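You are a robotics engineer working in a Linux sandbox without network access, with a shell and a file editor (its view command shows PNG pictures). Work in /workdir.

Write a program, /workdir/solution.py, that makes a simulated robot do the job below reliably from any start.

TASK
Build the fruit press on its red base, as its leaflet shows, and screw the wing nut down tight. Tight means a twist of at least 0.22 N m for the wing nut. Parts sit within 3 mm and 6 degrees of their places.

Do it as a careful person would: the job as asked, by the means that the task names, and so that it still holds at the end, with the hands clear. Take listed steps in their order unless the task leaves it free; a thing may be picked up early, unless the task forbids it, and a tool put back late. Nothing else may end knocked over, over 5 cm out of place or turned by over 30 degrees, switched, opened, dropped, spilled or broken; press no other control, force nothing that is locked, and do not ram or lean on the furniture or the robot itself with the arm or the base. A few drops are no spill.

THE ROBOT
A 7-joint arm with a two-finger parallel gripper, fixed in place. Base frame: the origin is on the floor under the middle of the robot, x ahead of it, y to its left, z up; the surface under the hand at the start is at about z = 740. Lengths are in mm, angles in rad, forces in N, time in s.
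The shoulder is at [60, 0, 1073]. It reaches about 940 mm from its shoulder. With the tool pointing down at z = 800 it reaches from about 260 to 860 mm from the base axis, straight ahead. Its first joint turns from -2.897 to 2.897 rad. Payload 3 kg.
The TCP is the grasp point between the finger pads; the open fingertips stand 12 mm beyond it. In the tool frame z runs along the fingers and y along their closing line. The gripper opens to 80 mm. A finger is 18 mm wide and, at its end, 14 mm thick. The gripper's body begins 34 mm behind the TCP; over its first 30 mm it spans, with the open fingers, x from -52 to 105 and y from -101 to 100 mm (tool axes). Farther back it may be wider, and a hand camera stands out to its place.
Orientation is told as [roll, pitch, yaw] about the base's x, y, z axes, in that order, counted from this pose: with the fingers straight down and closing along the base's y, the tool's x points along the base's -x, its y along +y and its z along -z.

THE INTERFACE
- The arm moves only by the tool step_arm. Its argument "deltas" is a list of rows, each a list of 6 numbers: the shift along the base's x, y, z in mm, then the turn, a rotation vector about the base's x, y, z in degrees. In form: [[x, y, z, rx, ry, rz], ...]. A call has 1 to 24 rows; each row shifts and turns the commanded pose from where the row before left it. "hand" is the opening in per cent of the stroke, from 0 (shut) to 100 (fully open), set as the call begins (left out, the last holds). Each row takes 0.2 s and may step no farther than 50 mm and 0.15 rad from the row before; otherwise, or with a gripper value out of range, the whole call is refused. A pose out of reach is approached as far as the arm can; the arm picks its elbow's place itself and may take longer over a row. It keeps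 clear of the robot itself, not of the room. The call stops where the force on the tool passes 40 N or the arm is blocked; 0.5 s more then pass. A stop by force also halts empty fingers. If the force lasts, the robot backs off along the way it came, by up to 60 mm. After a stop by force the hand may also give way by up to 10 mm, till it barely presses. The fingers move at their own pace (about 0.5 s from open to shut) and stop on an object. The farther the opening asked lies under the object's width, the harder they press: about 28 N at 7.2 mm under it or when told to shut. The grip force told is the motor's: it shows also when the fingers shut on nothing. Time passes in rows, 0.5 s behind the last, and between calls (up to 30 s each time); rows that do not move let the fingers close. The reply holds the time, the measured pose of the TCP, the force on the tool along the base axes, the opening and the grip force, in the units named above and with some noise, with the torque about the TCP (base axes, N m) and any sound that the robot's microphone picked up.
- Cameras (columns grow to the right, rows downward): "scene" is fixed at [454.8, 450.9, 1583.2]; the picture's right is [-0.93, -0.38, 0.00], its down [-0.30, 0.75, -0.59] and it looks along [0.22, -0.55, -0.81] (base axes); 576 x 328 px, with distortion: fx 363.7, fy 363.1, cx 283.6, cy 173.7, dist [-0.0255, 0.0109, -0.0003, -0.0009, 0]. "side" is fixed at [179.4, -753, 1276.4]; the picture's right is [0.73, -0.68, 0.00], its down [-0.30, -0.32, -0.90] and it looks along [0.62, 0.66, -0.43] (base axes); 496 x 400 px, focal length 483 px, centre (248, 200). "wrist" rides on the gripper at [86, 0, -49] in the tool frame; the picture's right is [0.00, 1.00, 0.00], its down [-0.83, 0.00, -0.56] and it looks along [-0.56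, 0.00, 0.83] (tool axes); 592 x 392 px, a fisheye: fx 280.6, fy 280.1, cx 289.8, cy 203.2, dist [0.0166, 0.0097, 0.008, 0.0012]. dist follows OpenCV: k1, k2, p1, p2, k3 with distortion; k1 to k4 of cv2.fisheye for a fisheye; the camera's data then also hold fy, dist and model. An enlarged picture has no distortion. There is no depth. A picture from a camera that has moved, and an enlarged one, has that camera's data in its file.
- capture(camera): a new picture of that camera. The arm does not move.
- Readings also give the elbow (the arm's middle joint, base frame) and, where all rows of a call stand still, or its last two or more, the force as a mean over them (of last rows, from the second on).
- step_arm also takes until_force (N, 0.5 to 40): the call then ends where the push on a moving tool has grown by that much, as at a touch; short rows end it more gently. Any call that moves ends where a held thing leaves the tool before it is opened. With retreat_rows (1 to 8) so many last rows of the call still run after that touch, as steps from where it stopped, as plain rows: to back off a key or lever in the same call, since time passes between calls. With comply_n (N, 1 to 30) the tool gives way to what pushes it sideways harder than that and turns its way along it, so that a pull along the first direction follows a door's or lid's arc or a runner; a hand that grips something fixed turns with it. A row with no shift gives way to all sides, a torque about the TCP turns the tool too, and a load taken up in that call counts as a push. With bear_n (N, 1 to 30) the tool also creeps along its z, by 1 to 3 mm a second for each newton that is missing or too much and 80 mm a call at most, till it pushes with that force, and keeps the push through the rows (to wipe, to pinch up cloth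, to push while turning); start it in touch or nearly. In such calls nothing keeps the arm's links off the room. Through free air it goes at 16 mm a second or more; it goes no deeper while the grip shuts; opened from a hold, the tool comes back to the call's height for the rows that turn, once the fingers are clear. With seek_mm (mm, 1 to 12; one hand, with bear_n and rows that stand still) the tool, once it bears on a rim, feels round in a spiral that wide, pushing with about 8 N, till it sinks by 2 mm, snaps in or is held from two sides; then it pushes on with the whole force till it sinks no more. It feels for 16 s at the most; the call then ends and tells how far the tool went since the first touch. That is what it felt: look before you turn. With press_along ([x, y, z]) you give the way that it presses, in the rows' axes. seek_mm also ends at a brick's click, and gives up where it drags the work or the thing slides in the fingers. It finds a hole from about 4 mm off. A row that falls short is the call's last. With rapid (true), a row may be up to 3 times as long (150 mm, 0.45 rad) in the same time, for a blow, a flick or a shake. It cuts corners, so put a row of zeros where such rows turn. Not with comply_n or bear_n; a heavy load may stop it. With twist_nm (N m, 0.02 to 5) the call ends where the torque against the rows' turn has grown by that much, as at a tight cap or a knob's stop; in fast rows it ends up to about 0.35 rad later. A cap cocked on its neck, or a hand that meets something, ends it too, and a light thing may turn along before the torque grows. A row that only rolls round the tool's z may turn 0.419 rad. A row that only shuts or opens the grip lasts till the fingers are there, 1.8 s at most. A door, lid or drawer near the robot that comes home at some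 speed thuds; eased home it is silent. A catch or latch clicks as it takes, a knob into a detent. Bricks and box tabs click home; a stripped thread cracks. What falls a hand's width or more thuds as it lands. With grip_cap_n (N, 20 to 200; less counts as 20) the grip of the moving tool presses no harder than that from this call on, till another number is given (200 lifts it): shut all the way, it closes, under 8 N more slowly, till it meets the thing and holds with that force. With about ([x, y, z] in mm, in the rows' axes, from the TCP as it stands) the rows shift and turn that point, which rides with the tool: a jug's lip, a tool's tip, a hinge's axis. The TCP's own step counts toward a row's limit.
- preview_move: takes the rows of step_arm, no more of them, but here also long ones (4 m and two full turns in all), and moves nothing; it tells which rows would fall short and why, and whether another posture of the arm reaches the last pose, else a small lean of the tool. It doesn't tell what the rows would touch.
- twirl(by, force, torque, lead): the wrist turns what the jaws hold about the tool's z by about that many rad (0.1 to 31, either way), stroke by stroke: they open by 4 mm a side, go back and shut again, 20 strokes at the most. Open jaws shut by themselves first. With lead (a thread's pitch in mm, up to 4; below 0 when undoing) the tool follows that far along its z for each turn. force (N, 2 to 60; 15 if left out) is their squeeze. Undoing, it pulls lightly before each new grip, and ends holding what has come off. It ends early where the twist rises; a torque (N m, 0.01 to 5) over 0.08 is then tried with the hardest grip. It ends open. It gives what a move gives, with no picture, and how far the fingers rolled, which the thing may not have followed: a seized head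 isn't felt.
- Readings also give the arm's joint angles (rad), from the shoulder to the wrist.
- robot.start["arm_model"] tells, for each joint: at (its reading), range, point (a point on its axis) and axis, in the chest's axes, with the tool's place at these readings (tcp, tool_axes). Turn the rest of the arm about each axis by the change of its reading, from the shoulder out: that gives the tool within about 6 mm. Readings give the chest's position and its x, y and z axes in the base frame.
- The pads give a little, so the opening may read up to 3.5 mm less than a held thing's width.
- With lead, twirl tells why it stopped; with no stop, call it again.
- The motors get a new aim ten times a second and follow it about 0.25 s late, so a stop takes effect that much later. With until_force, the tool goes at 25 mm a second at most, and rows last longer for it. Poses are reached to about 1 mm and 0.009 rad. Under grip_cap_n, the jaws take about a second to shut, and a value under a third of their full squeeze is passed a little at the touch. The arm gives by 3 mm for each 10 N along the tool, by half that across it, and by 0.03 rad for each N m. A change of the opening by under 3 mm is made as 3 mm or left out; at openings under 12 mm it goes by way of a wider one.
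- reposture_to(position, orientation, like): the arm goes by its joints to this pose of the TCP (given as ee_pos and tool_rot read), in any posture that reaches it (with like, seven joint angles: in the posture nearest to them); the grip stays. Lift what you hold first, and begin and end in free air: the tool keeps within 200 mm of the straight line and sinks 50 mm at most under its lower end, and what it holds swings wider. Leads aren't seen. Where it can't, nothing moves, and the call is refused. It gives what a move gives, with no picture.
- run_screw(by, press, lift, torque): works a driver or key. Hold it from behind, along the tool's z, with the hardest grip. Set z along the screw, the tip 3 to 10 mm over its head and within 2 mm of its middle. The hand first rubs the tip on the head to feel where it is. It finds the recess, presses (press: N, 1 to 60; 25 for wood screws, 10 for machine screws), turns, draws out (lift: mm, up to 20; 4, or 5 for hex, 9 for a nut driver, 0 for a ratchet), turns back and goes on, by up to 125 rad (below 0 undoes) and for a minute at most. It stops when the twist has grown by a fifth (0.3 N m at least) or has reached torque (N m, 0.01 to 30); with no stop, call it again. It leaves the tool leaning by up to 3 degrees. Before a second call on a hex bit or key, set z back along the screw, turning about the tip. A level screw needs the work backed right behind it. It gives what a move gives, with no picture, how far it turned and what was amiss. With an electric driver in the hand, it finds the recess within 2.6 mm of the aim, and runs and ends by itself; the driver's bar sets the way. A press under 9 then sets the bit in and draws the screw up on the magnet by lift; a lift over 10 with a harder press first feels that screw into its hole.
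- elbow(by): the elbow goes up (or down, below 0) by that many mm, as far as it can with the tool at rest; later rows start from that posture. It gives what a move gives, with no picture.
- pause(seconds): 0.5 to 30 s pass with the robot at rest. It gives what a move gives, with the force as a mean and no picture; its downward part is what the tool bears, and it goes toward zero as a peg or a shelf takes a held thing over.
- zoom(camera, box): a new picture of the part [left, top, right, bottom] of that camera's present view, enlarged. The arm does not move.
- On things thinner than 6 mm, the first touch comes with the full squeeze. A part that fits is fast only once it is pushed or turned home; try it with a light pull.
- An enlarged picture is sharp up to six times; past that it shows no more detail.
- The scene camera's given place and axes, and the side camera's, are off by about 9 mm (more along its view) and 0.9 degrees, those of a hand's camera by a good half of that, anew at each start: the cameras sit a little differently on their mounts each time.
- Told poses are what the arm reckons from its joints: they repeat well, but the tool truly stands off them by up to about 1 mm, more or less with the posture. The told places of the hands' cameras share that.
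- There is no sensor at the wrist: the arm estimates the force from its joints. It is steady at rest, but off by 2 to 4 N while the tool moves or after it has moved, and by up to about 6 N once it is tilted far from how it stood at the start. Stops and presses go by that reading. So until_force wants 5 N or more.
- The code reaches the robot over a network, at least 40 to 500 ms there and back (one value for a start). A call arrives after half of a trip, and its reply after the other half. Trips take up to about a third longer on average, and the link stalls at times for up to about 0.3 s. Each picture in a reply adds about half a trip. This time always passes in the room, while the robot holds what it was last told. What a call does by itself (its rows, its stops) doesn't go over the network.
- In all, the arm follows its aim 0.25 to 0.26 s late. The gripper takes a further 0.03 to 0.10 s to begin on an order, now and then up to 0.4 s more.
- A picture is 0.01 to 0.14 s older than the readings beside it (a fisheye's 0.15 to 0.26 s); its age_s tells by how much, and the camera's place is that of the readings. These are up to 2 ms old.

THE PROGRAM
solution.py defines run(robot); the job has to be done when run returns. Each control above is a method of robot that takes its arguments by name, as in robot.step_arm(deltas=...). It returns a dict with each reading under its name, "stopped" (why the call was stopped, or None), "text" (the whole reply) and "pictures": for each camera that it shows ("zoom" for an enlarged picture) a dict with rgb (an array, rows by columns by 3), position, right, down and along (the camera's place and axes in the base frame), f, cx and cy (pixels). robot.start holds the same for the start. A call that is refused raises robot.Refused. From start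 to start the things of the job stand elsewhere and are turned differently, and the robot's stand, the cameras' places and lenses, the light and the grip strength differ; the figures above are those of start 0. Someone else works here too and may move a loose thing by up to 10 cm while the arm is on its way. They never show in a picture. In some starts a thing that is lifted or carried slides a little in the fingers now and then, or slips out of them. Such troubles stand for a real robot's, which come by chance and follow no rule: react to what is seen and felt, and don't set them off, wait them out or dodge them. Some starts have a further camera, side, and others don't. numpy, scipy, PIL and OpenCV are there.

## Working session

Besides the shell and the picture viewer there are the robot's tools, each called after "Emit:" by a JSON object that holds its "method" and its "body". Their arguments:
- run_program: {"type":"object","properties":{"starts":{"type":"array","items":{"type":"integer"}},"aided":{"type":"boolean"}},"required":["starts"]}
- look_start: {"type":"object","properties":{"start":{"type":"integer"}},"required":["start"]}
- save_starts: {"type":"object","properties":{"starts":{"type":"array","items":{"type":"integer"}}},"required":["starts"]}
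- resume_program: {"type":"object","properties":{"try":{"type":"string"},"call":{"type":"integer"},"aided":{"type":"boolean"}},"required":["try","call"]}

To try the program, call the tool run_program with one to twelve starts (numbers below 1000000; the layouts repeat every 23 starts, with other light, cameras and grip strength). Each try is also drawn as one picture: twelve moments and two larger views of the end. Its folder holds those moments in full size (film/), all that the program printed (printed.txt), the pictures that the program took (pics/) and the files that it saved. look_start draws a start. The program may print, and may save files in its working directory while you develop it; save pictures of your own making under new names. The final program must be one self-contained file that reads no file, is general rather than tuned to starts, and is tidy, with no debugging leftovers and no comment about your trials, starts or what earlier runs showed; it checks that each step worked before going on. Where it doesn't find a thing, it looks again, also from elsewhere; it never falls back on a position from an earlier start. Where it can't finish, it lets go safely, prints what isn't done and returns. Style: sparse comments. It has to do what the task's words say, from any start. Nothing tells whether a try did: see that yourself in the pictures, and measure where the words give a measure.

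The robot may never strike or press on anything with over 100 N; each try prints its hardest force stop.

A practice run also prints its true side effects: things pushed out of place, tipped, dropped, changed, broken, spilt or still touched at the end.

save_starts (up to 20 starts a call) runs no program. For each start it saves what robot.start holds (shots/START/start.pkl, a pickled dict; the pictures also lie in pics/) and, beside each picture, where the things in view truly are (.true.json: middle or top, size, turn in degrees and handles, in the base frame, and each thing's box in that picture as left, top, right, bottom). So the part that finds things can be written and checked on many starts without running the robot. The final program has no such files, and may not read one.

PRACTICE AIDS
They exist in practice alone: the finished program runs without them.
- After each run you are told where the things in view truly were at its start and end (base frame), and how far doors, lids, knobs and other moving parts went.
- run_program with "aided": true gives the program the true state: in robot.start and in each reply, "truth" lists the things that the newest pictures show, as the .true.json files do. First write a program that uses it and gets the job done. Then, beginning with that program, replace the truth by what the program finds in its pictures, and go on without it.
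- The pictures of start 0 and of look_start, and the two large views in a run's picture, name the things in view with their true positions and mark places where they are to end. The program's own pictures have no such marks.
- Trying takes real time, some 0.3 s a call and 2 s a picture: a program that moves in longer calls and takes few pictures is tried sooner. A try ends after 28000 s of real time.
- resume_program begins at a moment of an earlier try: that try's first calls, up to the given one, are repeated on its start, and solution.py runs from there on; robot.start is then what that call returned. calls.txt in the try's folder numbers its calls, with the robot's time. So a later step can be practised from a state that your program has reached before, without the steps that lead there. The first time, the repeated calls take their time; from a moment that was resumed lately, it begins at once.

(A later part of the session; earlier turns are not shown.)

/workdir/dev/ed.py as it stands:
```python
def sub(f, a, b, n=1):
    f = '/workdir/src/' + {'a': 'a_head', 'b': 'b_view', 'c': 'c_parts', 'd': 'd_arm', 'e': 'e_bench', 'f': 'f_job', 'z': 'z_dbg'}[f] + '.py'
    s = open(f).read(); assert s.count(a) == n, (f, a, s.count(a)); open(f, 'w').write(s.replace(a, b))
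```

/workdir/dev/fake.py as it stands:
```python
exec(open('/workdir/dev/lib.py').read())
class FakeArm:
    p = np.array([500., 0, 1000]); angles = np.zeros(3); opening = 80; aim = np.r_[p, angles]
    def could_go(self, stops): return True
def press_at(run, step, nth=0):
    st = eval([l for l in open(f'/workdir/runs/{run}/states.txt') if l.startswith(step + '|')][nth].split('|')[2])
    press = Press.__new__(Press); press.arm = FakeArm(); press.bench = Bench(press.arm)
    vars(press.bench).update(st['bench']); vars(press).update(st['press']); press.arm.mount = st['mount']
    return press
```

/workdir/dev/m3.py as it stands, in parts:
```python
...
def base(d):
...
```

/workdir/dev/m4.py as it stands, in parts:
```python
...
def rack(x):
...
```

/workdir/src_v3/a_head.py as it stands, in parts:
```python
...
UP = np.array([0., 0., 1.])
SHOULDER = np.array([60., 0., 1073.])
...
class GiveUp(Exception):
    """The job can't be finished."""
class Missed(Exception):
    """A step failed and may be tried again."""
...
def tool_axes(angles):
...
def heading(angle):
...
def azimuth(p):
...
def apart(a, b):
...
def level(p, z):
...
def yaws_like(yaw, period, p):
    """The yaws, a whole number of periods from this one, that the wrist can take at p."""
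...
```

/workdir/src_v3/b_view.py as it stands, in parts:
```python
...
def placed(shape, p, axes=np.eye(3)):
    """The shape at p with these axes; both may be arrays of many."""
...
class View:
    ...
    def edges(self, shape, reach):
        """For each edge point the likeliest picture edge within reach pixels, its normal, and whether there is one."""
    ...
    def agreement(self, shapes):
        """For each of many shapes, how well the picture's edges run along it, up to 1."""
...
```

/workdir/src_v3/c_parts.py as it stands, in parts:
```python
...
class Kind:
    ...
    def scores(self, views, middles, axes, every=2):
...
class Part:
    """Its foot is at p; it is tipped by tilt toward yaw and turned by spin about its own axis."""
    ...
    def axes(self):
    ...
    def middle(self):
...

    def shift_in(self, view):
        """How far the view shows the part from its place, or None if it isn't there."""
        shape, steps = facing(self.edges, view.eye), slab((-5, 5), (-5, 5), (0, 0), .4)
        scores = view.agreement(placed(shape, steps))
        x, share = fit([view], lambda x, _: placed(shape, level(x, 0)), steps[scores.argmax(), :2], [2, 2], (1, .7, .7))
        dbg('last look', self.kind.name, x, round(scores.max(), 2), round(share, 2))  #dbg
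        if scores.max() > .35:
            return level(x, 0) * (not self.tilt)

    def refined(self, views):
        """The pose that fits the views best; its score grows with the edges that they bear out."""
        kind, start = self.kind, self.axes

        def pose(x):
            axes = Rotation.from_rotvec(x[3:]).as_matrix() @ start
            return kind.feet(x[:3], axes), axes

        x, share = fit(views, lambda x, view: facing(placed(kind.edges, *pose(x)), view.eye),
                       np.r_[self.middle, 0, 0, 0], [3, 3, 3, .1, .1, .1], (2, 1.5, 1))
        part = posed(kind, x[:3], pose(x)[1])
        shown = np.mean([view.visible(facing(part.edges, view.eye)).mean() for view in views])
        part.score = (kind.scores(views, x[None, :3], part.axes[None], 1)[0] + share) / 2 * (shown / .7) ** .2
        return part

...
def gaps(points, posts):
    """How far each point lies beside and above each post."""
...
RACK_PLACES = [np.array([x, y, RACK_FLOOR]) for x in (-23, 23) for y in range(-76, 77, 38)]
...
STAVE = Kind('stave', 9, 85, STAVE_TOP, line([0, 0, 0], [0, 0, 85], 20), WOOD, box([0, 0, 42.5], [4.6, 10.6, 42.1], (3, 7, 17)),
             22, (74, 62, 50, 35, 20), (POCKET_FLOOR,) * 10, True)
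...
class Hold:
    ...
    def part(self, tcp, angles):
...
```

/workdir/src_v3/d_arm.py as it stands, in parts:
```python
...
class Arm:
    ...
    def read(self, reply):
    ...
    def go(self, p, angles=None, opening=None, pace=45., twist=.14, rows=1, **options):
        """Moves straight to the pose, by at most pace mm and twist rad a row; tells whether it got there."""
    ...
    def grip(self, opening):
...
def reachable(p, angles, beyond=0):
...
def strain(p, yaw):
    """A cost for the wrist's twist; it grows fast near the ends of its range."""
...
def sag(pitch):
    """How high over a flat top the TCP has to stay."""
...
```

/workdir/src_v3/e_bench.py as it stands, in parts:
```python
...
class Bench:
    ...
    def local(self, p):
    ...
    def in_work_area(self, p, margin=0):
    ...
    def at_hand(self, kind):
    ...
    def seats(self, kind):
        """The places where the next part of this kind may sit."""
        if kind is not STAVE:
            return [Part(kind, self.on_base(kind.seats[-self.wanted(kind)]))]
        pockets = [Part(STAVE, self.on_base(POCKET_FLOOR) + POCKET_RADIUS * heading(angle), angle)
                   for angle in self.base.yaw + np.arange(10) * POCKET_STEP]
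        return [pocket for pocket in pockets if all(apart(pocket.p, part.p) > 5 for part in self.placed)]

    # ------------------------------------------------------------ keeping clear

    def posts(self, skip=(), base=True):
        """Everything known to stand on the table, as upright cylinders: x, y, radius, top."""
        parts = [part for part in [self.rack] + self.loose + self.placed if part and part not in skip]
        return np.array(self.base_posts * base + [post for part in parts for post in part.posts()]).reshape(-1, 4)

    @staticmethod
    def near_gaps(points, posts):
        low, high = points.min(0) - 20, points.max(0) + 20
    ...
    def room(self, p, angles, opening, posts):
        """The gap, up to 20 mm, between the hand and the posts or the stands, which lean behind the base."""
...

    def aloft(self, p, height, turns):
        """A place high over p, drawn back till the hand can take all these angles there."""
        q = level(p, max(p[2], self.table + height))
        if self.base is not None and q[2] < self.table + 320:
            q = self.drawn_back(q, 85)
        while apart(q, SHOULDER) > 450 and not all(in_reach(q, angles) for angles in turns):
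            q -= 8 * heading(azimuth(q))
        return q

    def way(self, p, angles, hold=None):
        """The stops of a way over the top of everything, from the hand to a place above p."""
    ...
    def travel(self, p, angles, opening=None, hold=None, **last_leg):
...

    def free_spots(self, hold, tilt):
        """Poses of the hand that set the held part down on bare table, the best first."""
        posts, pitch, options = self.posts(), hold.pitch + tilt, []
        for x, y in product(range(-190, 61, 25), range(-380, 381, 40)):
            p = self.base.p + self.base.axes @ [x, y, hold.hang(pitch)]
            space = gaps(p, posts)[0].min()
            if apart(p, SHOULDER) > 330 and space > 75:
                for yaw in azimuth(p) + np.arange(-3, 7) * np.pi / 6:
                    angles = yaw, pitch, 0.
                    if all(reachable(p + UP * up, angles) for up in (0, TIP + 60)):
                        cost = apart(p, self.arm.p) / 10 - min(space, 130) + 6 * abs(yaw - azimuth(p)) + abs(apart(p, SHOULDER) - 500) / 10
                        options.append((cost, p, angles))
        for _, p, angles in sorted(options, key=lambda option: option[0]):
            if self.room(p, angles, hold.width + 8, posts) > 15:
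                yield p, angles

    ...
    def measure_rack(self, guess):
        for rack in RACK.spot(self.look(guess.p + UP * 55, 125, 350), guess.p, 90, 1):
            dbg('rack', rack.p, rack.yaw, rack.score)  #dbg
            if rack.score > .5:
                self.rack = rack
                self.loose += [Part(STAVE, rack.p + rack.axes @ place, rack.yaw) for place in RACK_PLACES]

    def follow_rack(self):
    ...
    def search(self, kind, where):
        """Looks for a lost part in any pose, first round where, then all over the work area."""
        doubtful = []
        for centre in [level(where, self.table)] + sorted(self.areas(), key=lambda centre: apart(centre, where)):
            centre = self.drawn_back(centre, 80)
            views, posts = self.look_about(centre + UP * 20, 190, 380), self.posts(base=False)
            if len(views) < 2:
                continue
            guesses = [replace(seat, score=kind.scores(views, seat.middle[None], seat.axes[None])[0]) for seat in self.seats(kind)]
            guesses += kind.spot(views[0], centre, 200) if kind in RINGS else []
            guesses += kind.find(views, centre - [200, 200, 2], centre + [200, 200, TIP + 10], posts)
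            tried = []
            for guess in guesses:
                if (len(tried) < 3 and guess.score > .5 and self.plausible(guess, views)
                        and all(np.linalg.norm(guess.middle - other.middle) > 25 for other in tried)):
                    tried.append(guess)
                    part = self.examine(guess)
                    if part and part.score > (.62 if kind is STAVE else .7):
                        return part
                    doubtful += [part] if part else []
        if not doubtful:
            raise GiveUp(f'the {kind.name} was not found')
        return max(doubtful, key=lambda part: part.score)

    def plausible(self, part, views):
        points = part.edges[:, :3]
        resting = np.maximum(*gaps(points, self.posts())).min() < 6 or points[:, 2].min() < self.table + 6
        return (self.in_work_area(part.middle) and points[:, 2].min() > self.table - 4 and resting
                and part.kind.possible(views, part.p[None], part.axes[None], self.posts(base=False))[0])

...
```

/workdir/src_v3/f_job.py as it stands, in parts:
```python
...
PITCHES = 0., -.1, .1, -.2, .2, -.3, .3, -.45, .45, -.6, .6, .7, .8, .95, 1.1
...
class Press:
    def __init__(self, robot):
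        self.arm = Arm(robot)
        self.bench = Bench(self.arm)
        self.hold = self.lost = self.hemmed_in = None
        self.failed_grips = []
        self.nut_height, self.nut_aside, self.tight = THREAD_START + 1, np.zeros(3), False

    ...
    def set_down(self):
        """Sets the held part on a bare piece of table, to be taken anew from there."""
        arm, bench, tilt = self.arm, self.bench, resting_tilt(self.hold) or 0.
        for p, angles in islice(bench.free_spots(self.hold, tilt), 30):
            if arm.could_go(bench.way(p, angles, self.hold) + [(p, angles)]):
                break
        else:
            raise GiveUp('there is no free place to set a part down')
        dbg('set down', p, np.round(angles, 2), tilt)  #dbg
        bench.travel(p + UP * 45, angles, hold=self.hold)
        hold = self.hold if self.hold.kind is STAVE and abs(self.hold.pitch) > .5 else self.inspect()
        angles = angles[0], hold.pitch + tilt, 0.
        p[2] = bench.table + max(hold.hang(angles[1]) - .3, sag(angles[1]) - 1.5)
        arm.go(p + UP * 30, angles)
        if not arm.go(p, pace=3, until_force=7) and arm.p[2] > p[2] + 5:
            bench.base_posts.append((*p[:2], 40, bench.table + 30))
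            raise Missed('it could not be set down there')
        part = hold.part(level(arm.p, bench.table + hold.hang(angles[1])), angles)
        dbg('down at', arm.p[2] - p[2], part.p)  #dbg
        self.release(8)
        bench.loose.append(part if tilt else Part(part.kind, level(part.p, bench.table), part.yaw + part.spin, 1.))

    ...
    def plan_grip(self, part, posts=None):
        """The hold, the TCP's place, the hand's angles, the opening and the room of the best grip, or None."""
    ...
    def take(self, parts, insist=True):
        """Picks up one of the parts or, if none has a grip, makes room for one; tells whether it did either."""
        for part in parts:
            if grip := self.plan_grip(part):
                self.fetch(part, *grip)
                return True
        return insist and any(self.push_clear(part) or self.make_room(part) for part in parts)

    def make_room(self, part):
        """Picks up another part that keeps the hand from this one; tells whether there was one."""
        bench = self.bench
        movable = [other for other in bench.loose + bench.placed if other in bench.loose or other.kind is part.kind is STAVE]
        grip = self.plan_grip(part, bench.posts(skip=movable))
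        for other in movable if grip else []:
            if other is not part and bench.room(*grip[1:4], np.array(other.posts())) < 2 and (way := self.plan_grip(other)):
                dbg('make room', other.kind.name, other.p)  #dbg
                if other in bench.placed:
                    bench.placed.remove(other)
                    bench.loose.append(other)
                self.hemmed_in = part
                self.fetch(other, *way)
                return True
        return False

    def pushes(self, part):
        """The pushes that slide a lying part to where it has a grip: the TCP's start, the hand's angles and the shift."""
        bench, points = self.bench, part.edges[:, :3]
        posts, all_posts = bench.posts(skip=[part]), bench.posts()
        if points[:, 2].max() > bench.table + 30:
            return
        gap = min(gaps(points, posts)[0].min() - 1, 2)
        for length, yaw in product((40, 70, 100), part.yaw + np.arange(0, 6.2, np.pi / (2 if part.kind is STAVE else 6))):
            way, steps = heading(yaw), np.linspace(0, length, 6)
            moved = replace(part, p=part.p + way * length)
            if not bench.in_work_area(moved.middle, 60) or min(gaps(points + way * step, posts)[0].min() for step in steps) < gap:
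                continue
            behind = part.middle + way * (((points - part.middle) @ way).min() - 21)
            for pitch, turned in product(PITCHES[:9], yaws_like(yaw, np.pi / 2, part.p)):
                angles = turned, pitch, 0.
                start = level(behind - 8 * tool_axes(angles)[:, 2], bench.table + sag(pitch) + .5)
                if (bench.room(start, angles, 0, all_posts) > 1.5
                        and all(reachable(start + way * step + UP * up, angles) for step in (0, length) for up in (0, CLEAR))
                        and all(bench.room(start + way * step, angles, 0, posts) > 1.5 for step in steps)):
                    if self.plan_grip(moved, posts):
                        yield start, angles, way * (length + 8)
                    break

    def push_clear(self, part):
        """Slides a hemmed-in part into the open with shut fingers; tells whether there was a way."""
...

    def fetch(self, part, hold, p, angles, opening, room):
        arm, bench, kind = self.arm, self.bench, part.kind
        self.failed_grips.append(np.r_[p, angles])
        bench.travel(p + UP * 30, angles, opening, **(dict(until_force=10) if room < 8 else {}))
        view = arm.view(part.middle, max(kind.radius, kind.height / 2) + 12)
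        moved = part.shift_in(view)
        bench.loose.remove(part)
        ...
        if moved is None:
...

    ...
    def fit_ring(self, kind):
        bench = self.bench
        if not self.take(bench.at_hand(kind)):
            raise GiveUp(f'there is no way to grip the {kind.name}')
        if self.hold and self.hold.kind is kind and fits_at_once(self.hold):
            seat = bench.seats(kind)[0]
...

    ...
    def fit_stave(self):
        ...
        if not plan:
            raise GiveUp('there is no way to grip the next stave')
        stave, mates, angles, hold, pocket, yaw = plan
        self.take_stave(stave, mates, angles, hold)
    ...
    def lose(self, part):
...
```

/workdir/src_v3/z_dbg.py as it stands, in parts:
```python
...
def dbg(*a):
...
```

```bash
cd /workdir && cat > /tmp/e5.py <<'E'
exec(open('/workdir/dev/ed.py').read())
s = open('/workdir/src/f_job.py').read()
a, b = s.index("    def pushes(self, part):"), s.index("    def fetch(self, part")
s = s[:a] + '''    def touches(self, part, posts):
        """The poses of the hand that put the shut fingertips on top of the part, the best first."""
        options = []
        for point in placed(part.kind.face[1::3, :3], part.p, part.axes) + 4 * UP:
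            for yaw, pitch in product(yaws_like(part.yaw, np.pi / 8, point), PITCHES[:13:2] + PITCHES[3:11:2]):
                angles = yaw, pitch, 0.
                p = point - tool_axes(angles) @ [-9 * np.sign(pitch), 0, 12]
                if p[2] > self.bench.table + sag(pitch) and reachable(p, angles, 8) and self.bench.room(p, angles, 0, posts) > 1.5:
                    options.append((10 * abs(pitch) + strain(p, yaw) + apart(point, part.middle) / 6, p, angles))
        return [pose for _, *pose in sorted(options, key=lambda option: option[0])]

    def drags(self, part):
        """The ways to slide the part into the open, the best first: the TCP's start, the hand's angles and the shift."""
        bench, points, steps = self.bench, part.edges[::2, :3], np.linspace(0, 1, 8)
        posts = bench.posts(skip=[part])

        def gain(shift):
            gap = [np.maximum(*gaps(points + shift * step, posts)).min() for step in steps]
            snag = min(gap[0], 2) - min(*gap, 2)
            return bench.openness(points + shift, posts) - bench.openness(points, posts) - 2 * snag - np.linalg.norm(shift) / 25

        shifts = [heading(part.yaw + angle) * length for angle in np.arange(24) * np.pi / 12 for length in (25, 50, 80, 120)]
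        shifts = sorted((shift for shift in shifts if gain(shift) > 2), key=gain, reverse=True)
        touches = self.touches(part, posts) if shifts else []
        for shift, (p, angles) in product(shifts, touches):
            if all(reachable(p + shift * step, angles, 8) and bench.room(p + shift * step, angles, 0, posts) > 1.5 for step in steps[::-1]):
                yield p, angles, shift

    def drag_clear(self, part):
        """Slides a hemmed-in part away under the shut fingers; tells whether there was a way."""
        arm, bench = self.arm, self.bench
        if part.kind is STAVE and part.tilt < 1:
            return False
        for p, angles, shift in islice(self.drags(part), 30):
            if arm.could_go(bench.way(p, angles) + [(p, angles), (p + shift, angles)]):
                dbg('drag', part.kind.name, part.middle, p, np.round(angles, 2), shift)  #dbg
                bench.travel(p + UP * 30, angles, 0, until_force=10)
                self.lose(part)
                arm.go(p - UP * 6, pace=3, until_force=6)
                if arm.p[2] > p[2] + 15:
                    raise Missed('the hand touched something on its way down')
                arm.shift(shift, pace=4, bear_n=8, press_along=[0, 0, -1])
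                self.lost = part.kind, part.middle + shift
                return True
        return False

''' + s[b:]
open('/workdir/src/f_job.py', 'w').write(s)
sub('f', "self.push_clear(part) or", "self.drag_clear(part) or")
sub('e', '''    def aloft(self, p''', '''    def openness(self, points, posts):
        """How far the points lie on the whole, up to 60 mm, from the posts and from the bounds of easy reach."""
        x, y, _ = self.local(points).T
        out = apart(points.T, SHOULDER)
        return np.min([gaps(points, posts)[0].min(1), 150 - x, 270 + x, 500 - np.abs(y), 810 - out, out - 270, 0 * x + 60], 0).mean()

    def aloft(self, p''')
# set-down
sub('f', '''        for p, angles in islice(bench.free_spots(self.hold, tilt), 30):
            if arm.could_go(bench.way(p, angles, self.hold) + [(p, angles)]):
                break
''', '''        for p, angles in islice(bench.free_spots(self.hold, tilt, self.failed_spots), 80):
            if arm.could_go(bench.way(p, angles, self.hold) + [(p, angles), (p - UP * 10, np.multiply(angles, [1, 1.08, 1]))]):
                break
''')
sub('f', '''        bench.travel(p + UP * 45, angles, hold=self.hold)
''', '''        self.failed_spots.append(np.r_[p, angles])
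        bench.travel(p + UP * 45, angles, hold=self.hold)
''')
sub('f', '''        if not arm.go(p, pace=3, until_force=7) and arm.p[2] > p[2] + 5:
            bench.base_posts.append((*p[:2], 40, bench.table + 30))
            raise Missed('it could not be set down there')
''', '''        if not arm.go(p, pace=3, until_force=7) and arm.p[2] > p[2] + (14 if arm.reply['stopped'] else 2):
            raise Missed('it could not be set down there')
        self.failed_spots.clear()
''')
sub('f', "        self.failed_grips = []\n", "        self.failed_grips, self.failed_spots = [], []\n")
sub('e', "    def free_spots(self, hold, tilt):", "    def free_spots(self, hold, tilt, failed):")
sub('e', '''                        cost = apart(p, self.arm.p) / 10 - min(space, 130) + 6 * abs(yaw - azimuth(p)) + abs(apart(p, SHOULDER) - 500) / 10
                        options.append((cost, p, angles))
''', '''                        cost = (apart(p, self.arm.p) + abs(apart(p, SHOULDER) - 500)) / 10 - min(space, 130) + 6 * abs(yaw - azimuth(p))
                        options.append((cost + 50 * sum(apart(p, old) < 60 for old in failed), p, angles))
''')
sub('f', "self.failed_spots.append(np.r_[p, angles])", "self.failed_spots.append(p)")
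# a ring on the press first; look again before giving up
sub('f', '''        if not self.take(bench.at_hand(kind)):
            raise GiveUp(f'there is no way to grip the {kind.name}')
''', '''        parts = sorted(bench.at_hand(kind), key=lambda part: apart(part.p, bench.base.p))
        if not self.take(parts):
            self.lose(parts[0])
            raise Missed('there is no way to grip it')
''')
sub('f', '''            raise GiveUp('there is no way to grip the next stave')
''', '''            self.lose(awkward[0])
            raise Missed('there is no way to grip it')
''')
# search seeds and doubles
sub('e', '''            guesses = [replace(seat, score=kind.scores(views, seat.middle[None], seat.axes[None])[0]) for seat in self.seats(kind)]
''', '''            guesses = [replace(home, score=home.agreement(views)) for home in self.seats(kind) + self.slots() * (kind is STAVE)]
''')
sub('e', '''                self.rack = rack
                self.loose += [Part(STAVE, rack.p + rack.axes @ place, rack.yaw) for place in RACK_PLACES]
''', '''                self.rack = rack
                self.loose += self.slots()
''')
sub('e', '''    # ------------------------------------------------------------ keeping clear
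''', '''    def slots(self):
        return [Part(STAVE, self.rack.p + self.rack.axes @ place, self.rack.yaw) for place in RACK_PLACES]

    # ------------------------------------------------------------ keeping clear
''')
sub('e', '''        return (self.in_work_area(part.middle) and points[:, 2].min() > self.table - 4 and resting
''', '''        double = any(np.linalg.norm(part.middle - known.middle) < 15 and known.agreement(views) > part.agreement(views)
                     for known in self.at_hand(part.kind))
        return (self.in_work_area(part.middle) and points[:, 2].min() > self.table - 4 and resting and not double
''')
sub('c', '''    def shift_in(self, view):''', '''    def agreement(self, views):
        return self.kind.scores(views, self.middle[None], self.axes[None], 1)[0]

    def shift_in(self, view):''')
sub('c', "part.score = (kind.scores(views, x[None, :3], part.axes[None], 1)[0] + share) / 2", "part.score = (part.agreement(views) + share) / 2")
E
python3 /tmp/e5.py && sed -i 's/press.arm.mount = st\[.mount.\]/press.arm.mount = st["mount"]; press.failed_spots = []; press.hemmed_in = None/' dev/fake.py && cat > /tmp/t12.py <<'E'
exec(open('/workdir/dev/fake.py').read())
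def solve(press, part):
    b = press.bench
    for k in range(5):
        if press.plan_grip(part): return k
        t = time.time(); d = next(press.drags(part), None)
        print('   drag', d and (b.local(d[0]), np.round(d[1], 2), d[2]), round(time.time() - t, 1))
        if d is None: return None
        part.p = part.p + d[2]
for step in 'stave 5', 'stave 10':
    press = press_at('039_start12', step, -1); print(solve(press, press.bench.at_hand(STAVE)[-1]))
press = press_at('039_start13', 'stave 8', -1); press.bench.loose.remove(press.bench.at_hand(STAVE)[2])
for s in press.bench.at_hand(STAVE): print(press.bench.local(s.middle), solve(press, s))
E
python3 /tmp/t12.py
```

```text
   drag (array([128.89, -25.91,  20.82]), array([0.42, 0.  , 0.  ]), array([-23.69, -44.03,   0.  ])) 4.1
grip stave 30.3 [ -8.59   0.   -32.04] 1.58 [773.07 -69.58 753.21] [0.03 0.   0.  ] 38.59 9.3
1
   drag None 4.1
None
   drag (array([ 15.97, 127.07,  21.49]), array([0.65, 0.  , 0.  ]), array([-14.87, 119.07,   0.  ])) 9.7
grip stave 23.2 [ 10.72  -0.   -76.34] -0.96 [606.61 115.64 756.15] [-1.71  0.6   0.  ] 30.4 9.35
[ 16.25 129.08   5.47] 1
   drag None 5.9
[72.01 52.25 16.57] None
```

```bash
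cd /workdir && cat > /tmp/e6.py <<'E'
exec(open('/workdir/dev/ed.py').read())
s = open('/workdir/src/f_job.py').read()
a, b = s.index("    def make_room(self, part):"), s.index("    def touches(self")
s = s[:a] + '''    def in_the_way(self, part):
        """The other parts that keep the hand from gripping this one, or else from sliding it."""
        bench = self.bench
        movable = [other for other in bench.loose + bench.placed if other in bench.loose or other.kind is part.kind is STAVE]
        posts = bench.posts(skip=movable)
        if grip := self.plan_grip(part, posts):
            poses = [grip[1:4]]
        else:
            poses = [(p + shift * step, angles, 0) for p, angles, shift in islice(self.drags(part, posts), 1) for step in (0, .5, 1)]
        return [other for other in movable if other is not part and any(bench.room(*pose, np.array(other.posts())) < 2 for pose in poses)]

    def make_room(self, part):
        """Picks up a part that is in the way of this one; tells whether there was one."""
        bench = self.bench
        for other in self.in_the_way(part):
            if grip := self.plan_grip(other):
                dbg('make room', other.kind.name, other.p)  #dbg
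                if other in bench.placed:
                    bench.placed.remove(other)
                    bench.loose.append(other)
                self.hemmed_in = part
                self.fetch(other, *grip)
                return True
        return False

''' + s[b:]
open('/workdir/src/f_job.py', 'w').write(s)
sub('f', "    def drags(self, part):", "    def drags(self, part, posts):")
sub('f', '''np.linspace(0, 1, 8)
        posts = bench.posts(skip=[part])
''', '''np.linspace(0, 1, 8)
''')
sub('f', '''        if part.kind is STAVE and part.tilt < 1:
            return False
        for p, angles, shift in islice(self.drags(part), 30):''', '''        for p, angles, shift in islice(self.drags(part, bench.posts(skip=[part])), 30):''')
sub('f', "        touches = self.touches(part, posts) if shifts else []\n", "        touches = self.touches(part, posts) if shifts and (part.kind is not STAVE or part.tilt > 1) else []\n")
E
python3 /tmp/e6.py; cat > dev/t_solve.py <<'E'
exec(open('/workdir/dev/fake.py').read())
def solve(press, part, say=print):
    b = press.bench; acts = ''
    for k in range(12):
        if press.plan_grip(part): return acts + 'G'
        t = time.time(); d = next(press.drags(part, b.posts(skip=[part])), None)
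        if d:
            say('   drag', b.local(d[0]), np.round(d[1], 2), d[2], round(time.time() - t, 1))
            part.p = part.p + d[2]; acts += 'd'
            if part.kind is STAVE and part.middle[2] > b.table + 12 and np.maximum(*gaps(part.edges[:, :3], b.posts(skip=[part]))).min() > 3:
                m = part.middle; part.tilt, part.spin = np.pi / 2, 0.; part.p = part.p + level(m, b.table + 5) - part.middle
            continue
        way = press.in_the_way(part); others = [o for o in way if press.plan_grip(o)]
        say('   in the way', [(o.kind.name, b.local(o.p).round()) for o in way], len(others))
        if not others: return acts + 'X'
        (b.placed if others[0] in b.placed else b.loose).remove(others[0]); acts += 'r'
    return acts + 'X'
E
cat > /tmp/t12.py <<'E'
exec(open('/workdir/dev/t_solve.py').read())
def dbg(*a): pass
press = press_at('039_start12', 'stave 10', -1); print(solve(press, press.bench.at_hand(STAVE)[-1]))
press = press_at('039_start13', 'stave 8', -1); press.bench.loose.remove(press.bench.at_hand(STAVE)[2])
for s in press.bench.at_hand(STAVE)[::-1]: print(press.bench.local(s.middle), solve(press, s))
press = press_at('039_start13', 'stave 4', -1)
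for s in press.bench.at_hand(STAVE)[::-1]:
    if s.tilt: print(press.bench.local(s.middle), solve(press, s))
E
python3 /tmp/t12.py
```

```text
   in the way [('stave', array([ 37., -27.,  29.])), ('stave', array([ 14., -44.,  29.])), ('stave', array([46.,  0., 29.]))] 3
   in the way [('stave', array([ 14., -44.,  29.])), ('stave', array([46.,  0., 29.]))] 2
   drag [128.89 -25.91  20.82] [0.42 0.   0.  ] [  2.41 -79.96   0.  ] 3.5
rrdG
   in the way [('stave', array([37., 27., 29.]))] 1
   drag [86.97 45.69 31.32] [3.17 0.1  0.  ] [ 18.22 -17.12   0.  ] 9.9
[72.01 52.25 16.57] rdG
   drag [ 15.97 127.07  21.49] [0.26 0.   0.  ] [-14.87 119.07   0.  ] 8.9
[ 16.25 129.08   5.47] dG
   drag [86.97 45.69 31.32] [3.17 0.1  0.  ] [ 18.22 -17.12   0.  ] 9.6
[72.01 52.25 16.57] dG
   drag [ 15.97 127.07  21.49] [0.26 0.   0.  ] [-14.87 119.07   0.  ] 9.4
[ 16.25 129.08   5.47] dG
```

```bash
cd /workdir; ls; wc -l src/*; cat build.py; cat dev/x_slip.py
```

```text
build.py
dev
mont.py
pics
runs
shots
solution.py
src
src_v1
src_v2a
src_v3
start0
   70 src/a_head.py
  205 src/b_view.py
  300 src/c_parts.py
  150 src/d_arm.py
  328 src/e_bench.py
  565 src/f_job.py
   37 src/z_dbg.py
 1655 total
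import glob, sys, re
a = sys.argv[1:]
final = 'final' in a
parts = [open(f).read().strip('\n') for f in sorted(glob.glob('/workdir/src/*.py')) if not (final and 'z_dbg' in f)]
text = '\n\n\n'.join(parts) + '\n'
if final: text = ''.join(l for l in text.splitlines(True) if not l.rstrip().endswith('#dbg'))
if 'resume' in a:
    run, step = a[a.index('resume') + 1:][:2]
    name, clock, state = [l.strip().split('|') for l in open(f'/workdir/runs/{run}/states.txt') if l.startswith(step + '|')][0]
    calls = [l.split() for l in open(f'/workdir/runs/{run}/calls.txt') if l[0].isdigit()]
    print('resume', run, 'call', min(calls, key=lambda c: abs(float(c[1]) - float(clock))), clock)
    text += 'RESUME = %r\n' % state
for f in a:
    if f.endswith('.py'): text += open(f).read()
open('/workdir/solution.py', 'w').write(text); compile(text, 'solution.py', 'exec'); print(len(text.splitlines()), 'lines')


class _Slippy:
    def __init__(self, press, chance):
        self.press, self.real, self.when, self.done, self.chance = press, press.arm.robot, None, Counter(), chance
        self.rng = np.random.default_rng(int(abs(press.arm.p[0] * press.arm.p[1])) + SEED)
        self.held = False
    def __getattr__(self, name): return getattr(self.real, name)
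    def step_arm(self, deltas, **o):
        press = self.press
        now = press.arm.reply['clock']
        if not press.hold:
            self.when, self.held = None, False
        elif not self.held:
            self.held = True
            self.done[press.to_do()[0]] += 1
            if self.rng.random() < self.chance(press.hold.kind) / self.done[press.to_do()[0]] ** 2: self.when = now + self.rng.uniform(2, 8.5)
        if self.when is not None and 'until_force' not in o:
            left = int((self.when - now) / .2)
            if left < len(deltas):
                if left > 0: self.real.step_arm(deltas=deltas[:left], **o)
                r = self.real.step_arm(deltas=deltas[max(left, 0):][:3], hand=min(100, (press.arm.opening + 6) / .8))
                r['text'] += '\nleft the tool'; r['stopped'] = 'left the tool'; self.when = None
                dbg('DROP', press.to_do()[0], np.array(r['ee_pos']) - press.bench.base.p)
                return r
        return self.real.step_arm(deltas=deltas, **o)


SEED = 1
def experiment(press):
    press.arm.robot = _Slippy(press, lambda kind: .5 if kind is STAVE else .8)
```

```bash
cd /workdir; cat src/a_head.py src/b_view.py
```

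```text
"""Builds the fruit press on its base and screws the wing nut down tight.

Things are found by fitting their edges to enlarged pictures of the wrist camera.
Lengths are in mm; the hand's orientation is (yaw, pitch, roll) with the yaw unwrapped.
"""
from collections import Counter
from dataclasses import dataclass, replace
from functools import cached_property
from itertools import islice, permutations, product

import cv2
import numpy as np
from scipy.optimize import least_squares
from scipy.spatial.transform import Rotation

UP = np.array([0., 0., 1.])
SHOULDER = np.array([60., 0., 1073.])
CAMERA_AT = np.array([86., 0., -49.])
CAMERA_AXES = np.array([[0, 1, 0], [-.8267, 0, -.5626], [-.5626, 0, .8267]]).T
YAW_RANGE = (-2.05, 3.55)
SIGHT = .39
CLEAR = 190.


class GiveUp(Exception):
    """The job can't be finished."""


class Missed(Exception):
    """A step failed and may be tried again."""


def turn(yaw, pitch=0., roll=0.):
    return Rotation.from_euler('xyz', [roll, pitch, yaw]).as_matrix()


def tool_axes(angles):
    return turn(*angles) * [-1, 1, -1]


def heading(angle):
    return np.array([np.cos(angle), np.sin(angle), 0.])


def azimuth(p):
    return np.arctan2(p[1] - SHOULDER[1], p[0] - SHOULDER[0])


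def apart(a, b):
    return np.hypot(a[0] - b[0], a[1] - b[1])


def level(p, z):
    return np.array([p[0], p[1], z])


def wrapped(angle, period):
    return (angle + period / 2) % period - period / 2


def slab(xs, ys, zs, spacing=6.):
    return np.array(list(product(*(np.linspace(a, b, int(np.ceil(abs(b - a) / spacing)) + 1) for a, b in (xs, ys, zs)))))


def yaws_like(yaw, period, p):
    """The yaws, a whole number of periods from this one, that the wrist can take at p."""
    low, high = azimuth(p) + np.array(YAW_RANGE)
    return np.arange(low + (yaw - low) % period, high, period)


# ---------------------------------------------------------------- pictures
# A shape is an array of edge points, each row a place and a tangent. A solid's edges also
# have the normals of the two faces that meet there.

def circle(radius, z, count=None):
    a = np.linspace(0, 2 * np.pi, count or int(16 + radius), endpoint=False)
    return np.c_[radius * np.cos(a), radius * np.sin(a), 0 * a + z, -np.sin(a), np.cos(a), 0 * a]


def line(a, b, count):
    a, b = np.array(a, float), np.array(b, float)
    return np.c_[np.linspace(a, b, count + 2)[1:-1], np.tile((b - a) / np.linalg.norm(b - a), (count, 1))]


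def oblong(x, y, z, counts=(3, 5)):
    corners = np.array([[-x, -y, z], [x, -y, z], [x, y, z], [-x, y, z]])
    return np.vstack([line(corners[i - 1], corners[i], counts[1 - i % 2]) for i in range(4)])


def lathe(*corners):
    """A round solid's edges; a corner is its radius, its z and the way its two faces look, in degrees outward from up."""
    edges = []
    for radius, z, *faces in corners:
        edge = circle(radius, z)
        edges.append(np.hstack([edge] + [edge[:, :3] * [1, 1, 0] * np.sin(a) / radius + UP * np.cos(a) for a in np.radians(faces)]))
    return np.vstack(edges)


def box(middle, half, counts):
    edges = []
    for k, a, b in product(range(3), (-1, 1), (-1, 1)):
        end, one, other = np.roll(np.diag([1, a, b]), k, axis=1)
        edge = line(middle + (one + other - end) * half, middle + (one + other + end) * half, counts[k])
        edges.append(np.c_[edge, np.tile(np.r_[one, other], (counts[k], 1))])
    return np.vstack(edges)


def placed(shape, p, axes=np.eye(3)):
    """The shape at p with these axes; both may be arrays of many."""
    moved = shape.reshape(-1, 3) @ np.swapaxes(axes, -1, -2)
    moved = moved.reshape(moved.shape[:-2] + shape.shape)
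    return moved + (np.expand_dims(np.asarray(p, float) + np.zeros(3), -2) @ np.eye(3, shape.shape[1]))


def facing(edges, eye, test=np.logical_or):
    """The shape that a solid shows to eye: hidden edges lose their tangent. With an exclusive or, its outline."""
    sight = eye - edges[..., :3]
    shown = test((sight * edges[..., 6:9]).sum(-1) > 0, (sight * edges[..., 9:]).sum(-1) > 0)
    return np.concatenate([edges[..., :3], edges[..., 3:6] * shown[..., None]], -1)


def sample(image, pixels, border=cv2.BORDER_REPLICATE):
    return cv2.remap(image, pixels.astype(np.float32), None, cv2.INTER_LINEAR, borderMode=border)


def grain(image, blur, noise):
    """The directions of an image's edges, as complex numbers of twice their angle."""
    image = cv2.GaussianBlur(image, (0, 0), blur)
    slope = cv2.Sobel(image, -1, 1, 0) / 8 + 1j * cv2.Sobel(image, -1, 0, 1) / 8
    return (-(slope ** 2).sum(2) / ((np.abs(slope) ** 2).sum(2) + noise)).astype(np.complex64)


class View:
    """An enlarged wrist picture; mount corrects the camera's place (mm) and turn (0.01 rad) on the hand."""

    def __init__(self, picture, tcp, opening, mount):
        self.rgb = picture['rgb'].astype(np.float32)
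        self.soft = cv2.GaussianBlur(np.sqrt(self.rgb * 255), (0, 0), .8)
        self.f = picture['f']
        self.middle = np.array([picture['cx'], picture['cy']]) - .5
        self.told = Rotation.from_matrix(np.array([picture[k] for k in ('right', 'down', 'along')]).T).as_matrix()
        self.tcp, self.tool, self.opening = tcp, self.told @ CAMERA_AXES.T, opening
        self.remount(mount)

    def remount(self, mount):
        self.axes = self.told @ Rotation.from_rotvec(mount[3:] / 100).as_matrix()
        self.eye = self.tcp + self.tool @ (CAMERA_AT + mount[:3])

    def pixels(self, points):
        q = (points - self.eye) @ self.axes
        return self.f * q[..., :2] / np.maximum(q[..., 2:], 1e-3) + self.middle

    def shows(self, points):
        """Which points lie in the picture and not behind the hand."""
        u = self.pixels(points)
        inside = ((u > 3) & (u < np.array(self.rgb.shape[1::-1]) - 4)).all(-1)
        eye, ends = (self.eye - self.tcp) @ self.tool, (points - self.tcp) @ self.tool
        x, y, z = np.moveaxis(eye + (ends - eye) * ((eye[0] - 9) / np.maximum(eye[0] - ends[..., :1], 1e-3)), -1, 0)
        beside = np.abs(y) - self.opening / 2
        return inside & ~((ends[..., 0] < 9) & ((z < -30) | (z < 14) & (beside > -2) & (beside < 24)))

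    def visible(self, shape):
        return self.shows(shape[..., :3]) & shape[..., 3:].any(-1)

    def colours(self, points):
        """For each row of points the middling tint against the picture's grey: log(red / green), log(green / blue)."""
        everywhere, here = (-np.diff(np.log(rgb + 4)) for rgb in (self.rgb[::6, ::6], sample(self.rgb, self.pixels(points))))
        grey = np.vstack([everywhere[np.abs(everywhere).max(-1) < .22], [0, 0]])
        return np.median(here, 1) - np.median(grey, 0)

    def edges(self, shape, reach):
        """For each edge point the likeliest picture edge within reach pixels, its normal, and whether there is one."""
        u = self.pixels(shape[:, :3])
        along = self.pixels(shape[:, :3] + shape[:, 3:] * .05) - u
        along /= np.linalg.norm(along, axis=1, keepdims=True) + 1e-9
        normal = along[:, ::-1] * [1, -1]
        offsets = np.arange(-reach - 2, reach + 2.01, .5)
        across = u[:, None] + normal[:, None] * offsets[:, None]
        profile = np.mean([sample(self.soft, across + along[:, None] * k) for k in (-1.5, 0, 1.5)], 0)
        slope = np.linalg.norm(profile[:, 2:] - profile[:, :-2], axis=2)
        peak = (slope[:, 1:-1] >= slope[:, 2:]) & (slope[:, 1:-1] > slope[:, :-2])
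        best = (peak * np.sqrt(slope[:, 1:-1]) * np.exp(-(offsets[2:-2] / reach) ** 2)).argmax(1)
        rows = np.arange(len(u))
        a, b, c = (slope[rows, best + i] for i in range(3))
        off = offsets[best + 2] + .25 * (a - c) / np.minimum(a - 2 * b + c, -1e-6)
        return u + normal * off[:, None], normal, peak[rows, best] & (b > 1.5) & self.visible(shape)

    @cached_property
    def directions(self):
        field = grain(self.soft, 1.2, 3)
        return np.dstack([field.real, field.imag])

    def agreement(self, shapes):
        """For each of many shapes, how well the picture's edges run along it, up to 1."""
        u = self.pixels(shapes[..., :3])
        along = (self.pixels(shapes[..., :3] + shapes[..., 3:] * .05) - u) @ [1, -1j]
        seen = sample(self.directions, u, cv2.BORDER_CONSTANT) @ [1, 1j]
        return (seen * along ** 2 / (np.abs(along) ** 2 + 1e-9)).real.sum(-1) / np.maximum((along != 0).sum(-1), 1)

    @cached_property
    def strokes(self):
        """The picture's straight pieces of edge, each as the two lines of sight to its ends."""
        found = [cv2.createLineSegmentDetector().detect(self.soft[..., c].astype(np.uint8))[0] for c in (0, 2)]
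        ends = np.vstack([np.zeros((0, 2, 2))] + [lines.reshape(-1, 2, 2) for lines in found if lines is not None])
        ends = ends[np.linalg.norm(ends[:, 0] - ends[:, 1], axis=1) > 9]
        return np.dstack([(ends - self.middle) / self.f, np.ones((len(ends), 2))]) @ self.axes.T

    def search(self, shape, centre, half, yaws, count):
        """The best places of an upright shape on the level of centre, as (score, place, yaw)."""
        cell = 1.5 if half > 60 else 1.
        margin, n = int(np.hypot(*shape[:, :2].T).max() / cell) + 2, int(half / cell)
        steps = np.arange(-n - margin, n + margin + 1) * cell
        grid = np.dstack(np.meshgrid(steps, steps) + (np.zeros((len(steps),) * 2),)) + centre
        grains = {z: grain(sample(self.soft, self.pixels(grid + UP * z)), .6, 20) * self.shows(grid + UP * z)
                  for z in np.unique(shape[:, 2])}
        scores = np.zeros((len(yaws), 2 * n + 1, 2 * n + 1), np.float32)
        for score, yaw in zip(scores, yaws):
            for x, y, z, tx, ty, _ in placed(shape, 0, turn(yaw)):
                i, j = margin + round(y / cell), margin + round(x / cell)
                window = grains[min(grains, key=lambda k: abs(k - z))][i:i + 2 * n + 1, j:j + 2 * n + 1]
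                score += (window * np.complex64((tx - 1j * ty) ** 2 / len(shape))).real
        best = scores.max(0)
        peaks = np.argwhere((best == cv2.dilate(best, np.ones((9, 9)))) & (best > .1))
        peaks = sorted(peaks, key=lambda at: -best[tuple(at)])[:count]
        return [(best[i, j], grid[i + margin, j + margin], yaws[scores[:, i, j].argmax()]) for i, j in peaks]


def in_batches(work, *arrays):
    return np.concatenate([np.zeros(0)] + [work(*(array[i:i + 2000] for array in arrays)) for i in range(0, len(arrays[0]), 2000)])


def ridges(views, low, high):
    """The straight pieces of edge between two corners of space on which the views agree: middle, direction, length."""
    best = {}
    for a, b in permutations(views, 2):
        planes = np.cross(b.strokes[:, 0], b.strokes[:, 1])
        depths = (planes @ (b.eye - a.eye))[:, None, None] / (np.einsum('ikx,jx->jik', a.strokes, planes) + 1e-12)
        ends = a.eye + depths[..., None] * a.strokes
        inside = ((ends > low) & (ends < high)).all((2, 3))
        start, way = ends[inside][:, 0], np.diff(ends[inside], axis=1)[:, 0]
        lengths = np.linalg.norm(way, axis=1)
        along = way / lengths[:, None]
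        shapes = np.stack([np.c_[start + way * k / 6, along] for k in range(1, 6)], 1)
        scores = in_batches(lambda some: np.sort([view.agreement(some) for view in views], 0)[1:].mean(0), shapes)
        for stroke, score, *ridge in zip(np.nonzero(inside)[1], scores, start + way / 2, along, lengths):
            if score > best.get((a, stroke), [.6])[0]:
                best[a, stroke] = score, ridge
    return [ridge for _, ridge in best.values()]


def fit(views, model, start, spread, reaches=(3, 1.5, 1, 1)):
    """Moves the numbers of model(numbers, view) till its edges lie on the pictures' edges; reaches are in mm.

    Returns the numbers and the share of the visible edge points that found their edge.
    """
    x = start = np.array(start, float)
    for reach in reaches:
        found, shown = [], 0
        for view in views:
            shape = model(x, view)
            scale = view.f / ((shape[:, :3].mean(0) - view.eye) @ view.axes[:, 2])
            found.append(view.edges(shape, np.clip(reach * scale, 2, 40)) + (np.clip(scale, 1.5, 4),))
            shown += view.visible(shape).sum()

        def misses(x):
            gaps = [((view.pixels(model(x, view)[:, :3]) - u) * normal).sum(1)[ok] / scale
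                    for view, (u, normal, ok, scale) in zip(views, found)]
            return np.concatenate(gaps)

        def costs(x, soft=max(.25, reach / 5)):
            gaps = misses(x) / soft
            return np.r_[np.sign(gaps) * np.sqrt(np.log1p(gaps ** 2)), (x - start) / spread]

        x = least_squares(costs, x, x_scale=spread, max_nfev=8).x
    return x, (np.abs(misses(x)) < .5).sum() / max(shown, shape[:, 3:].any(1).sum() / 3)
```

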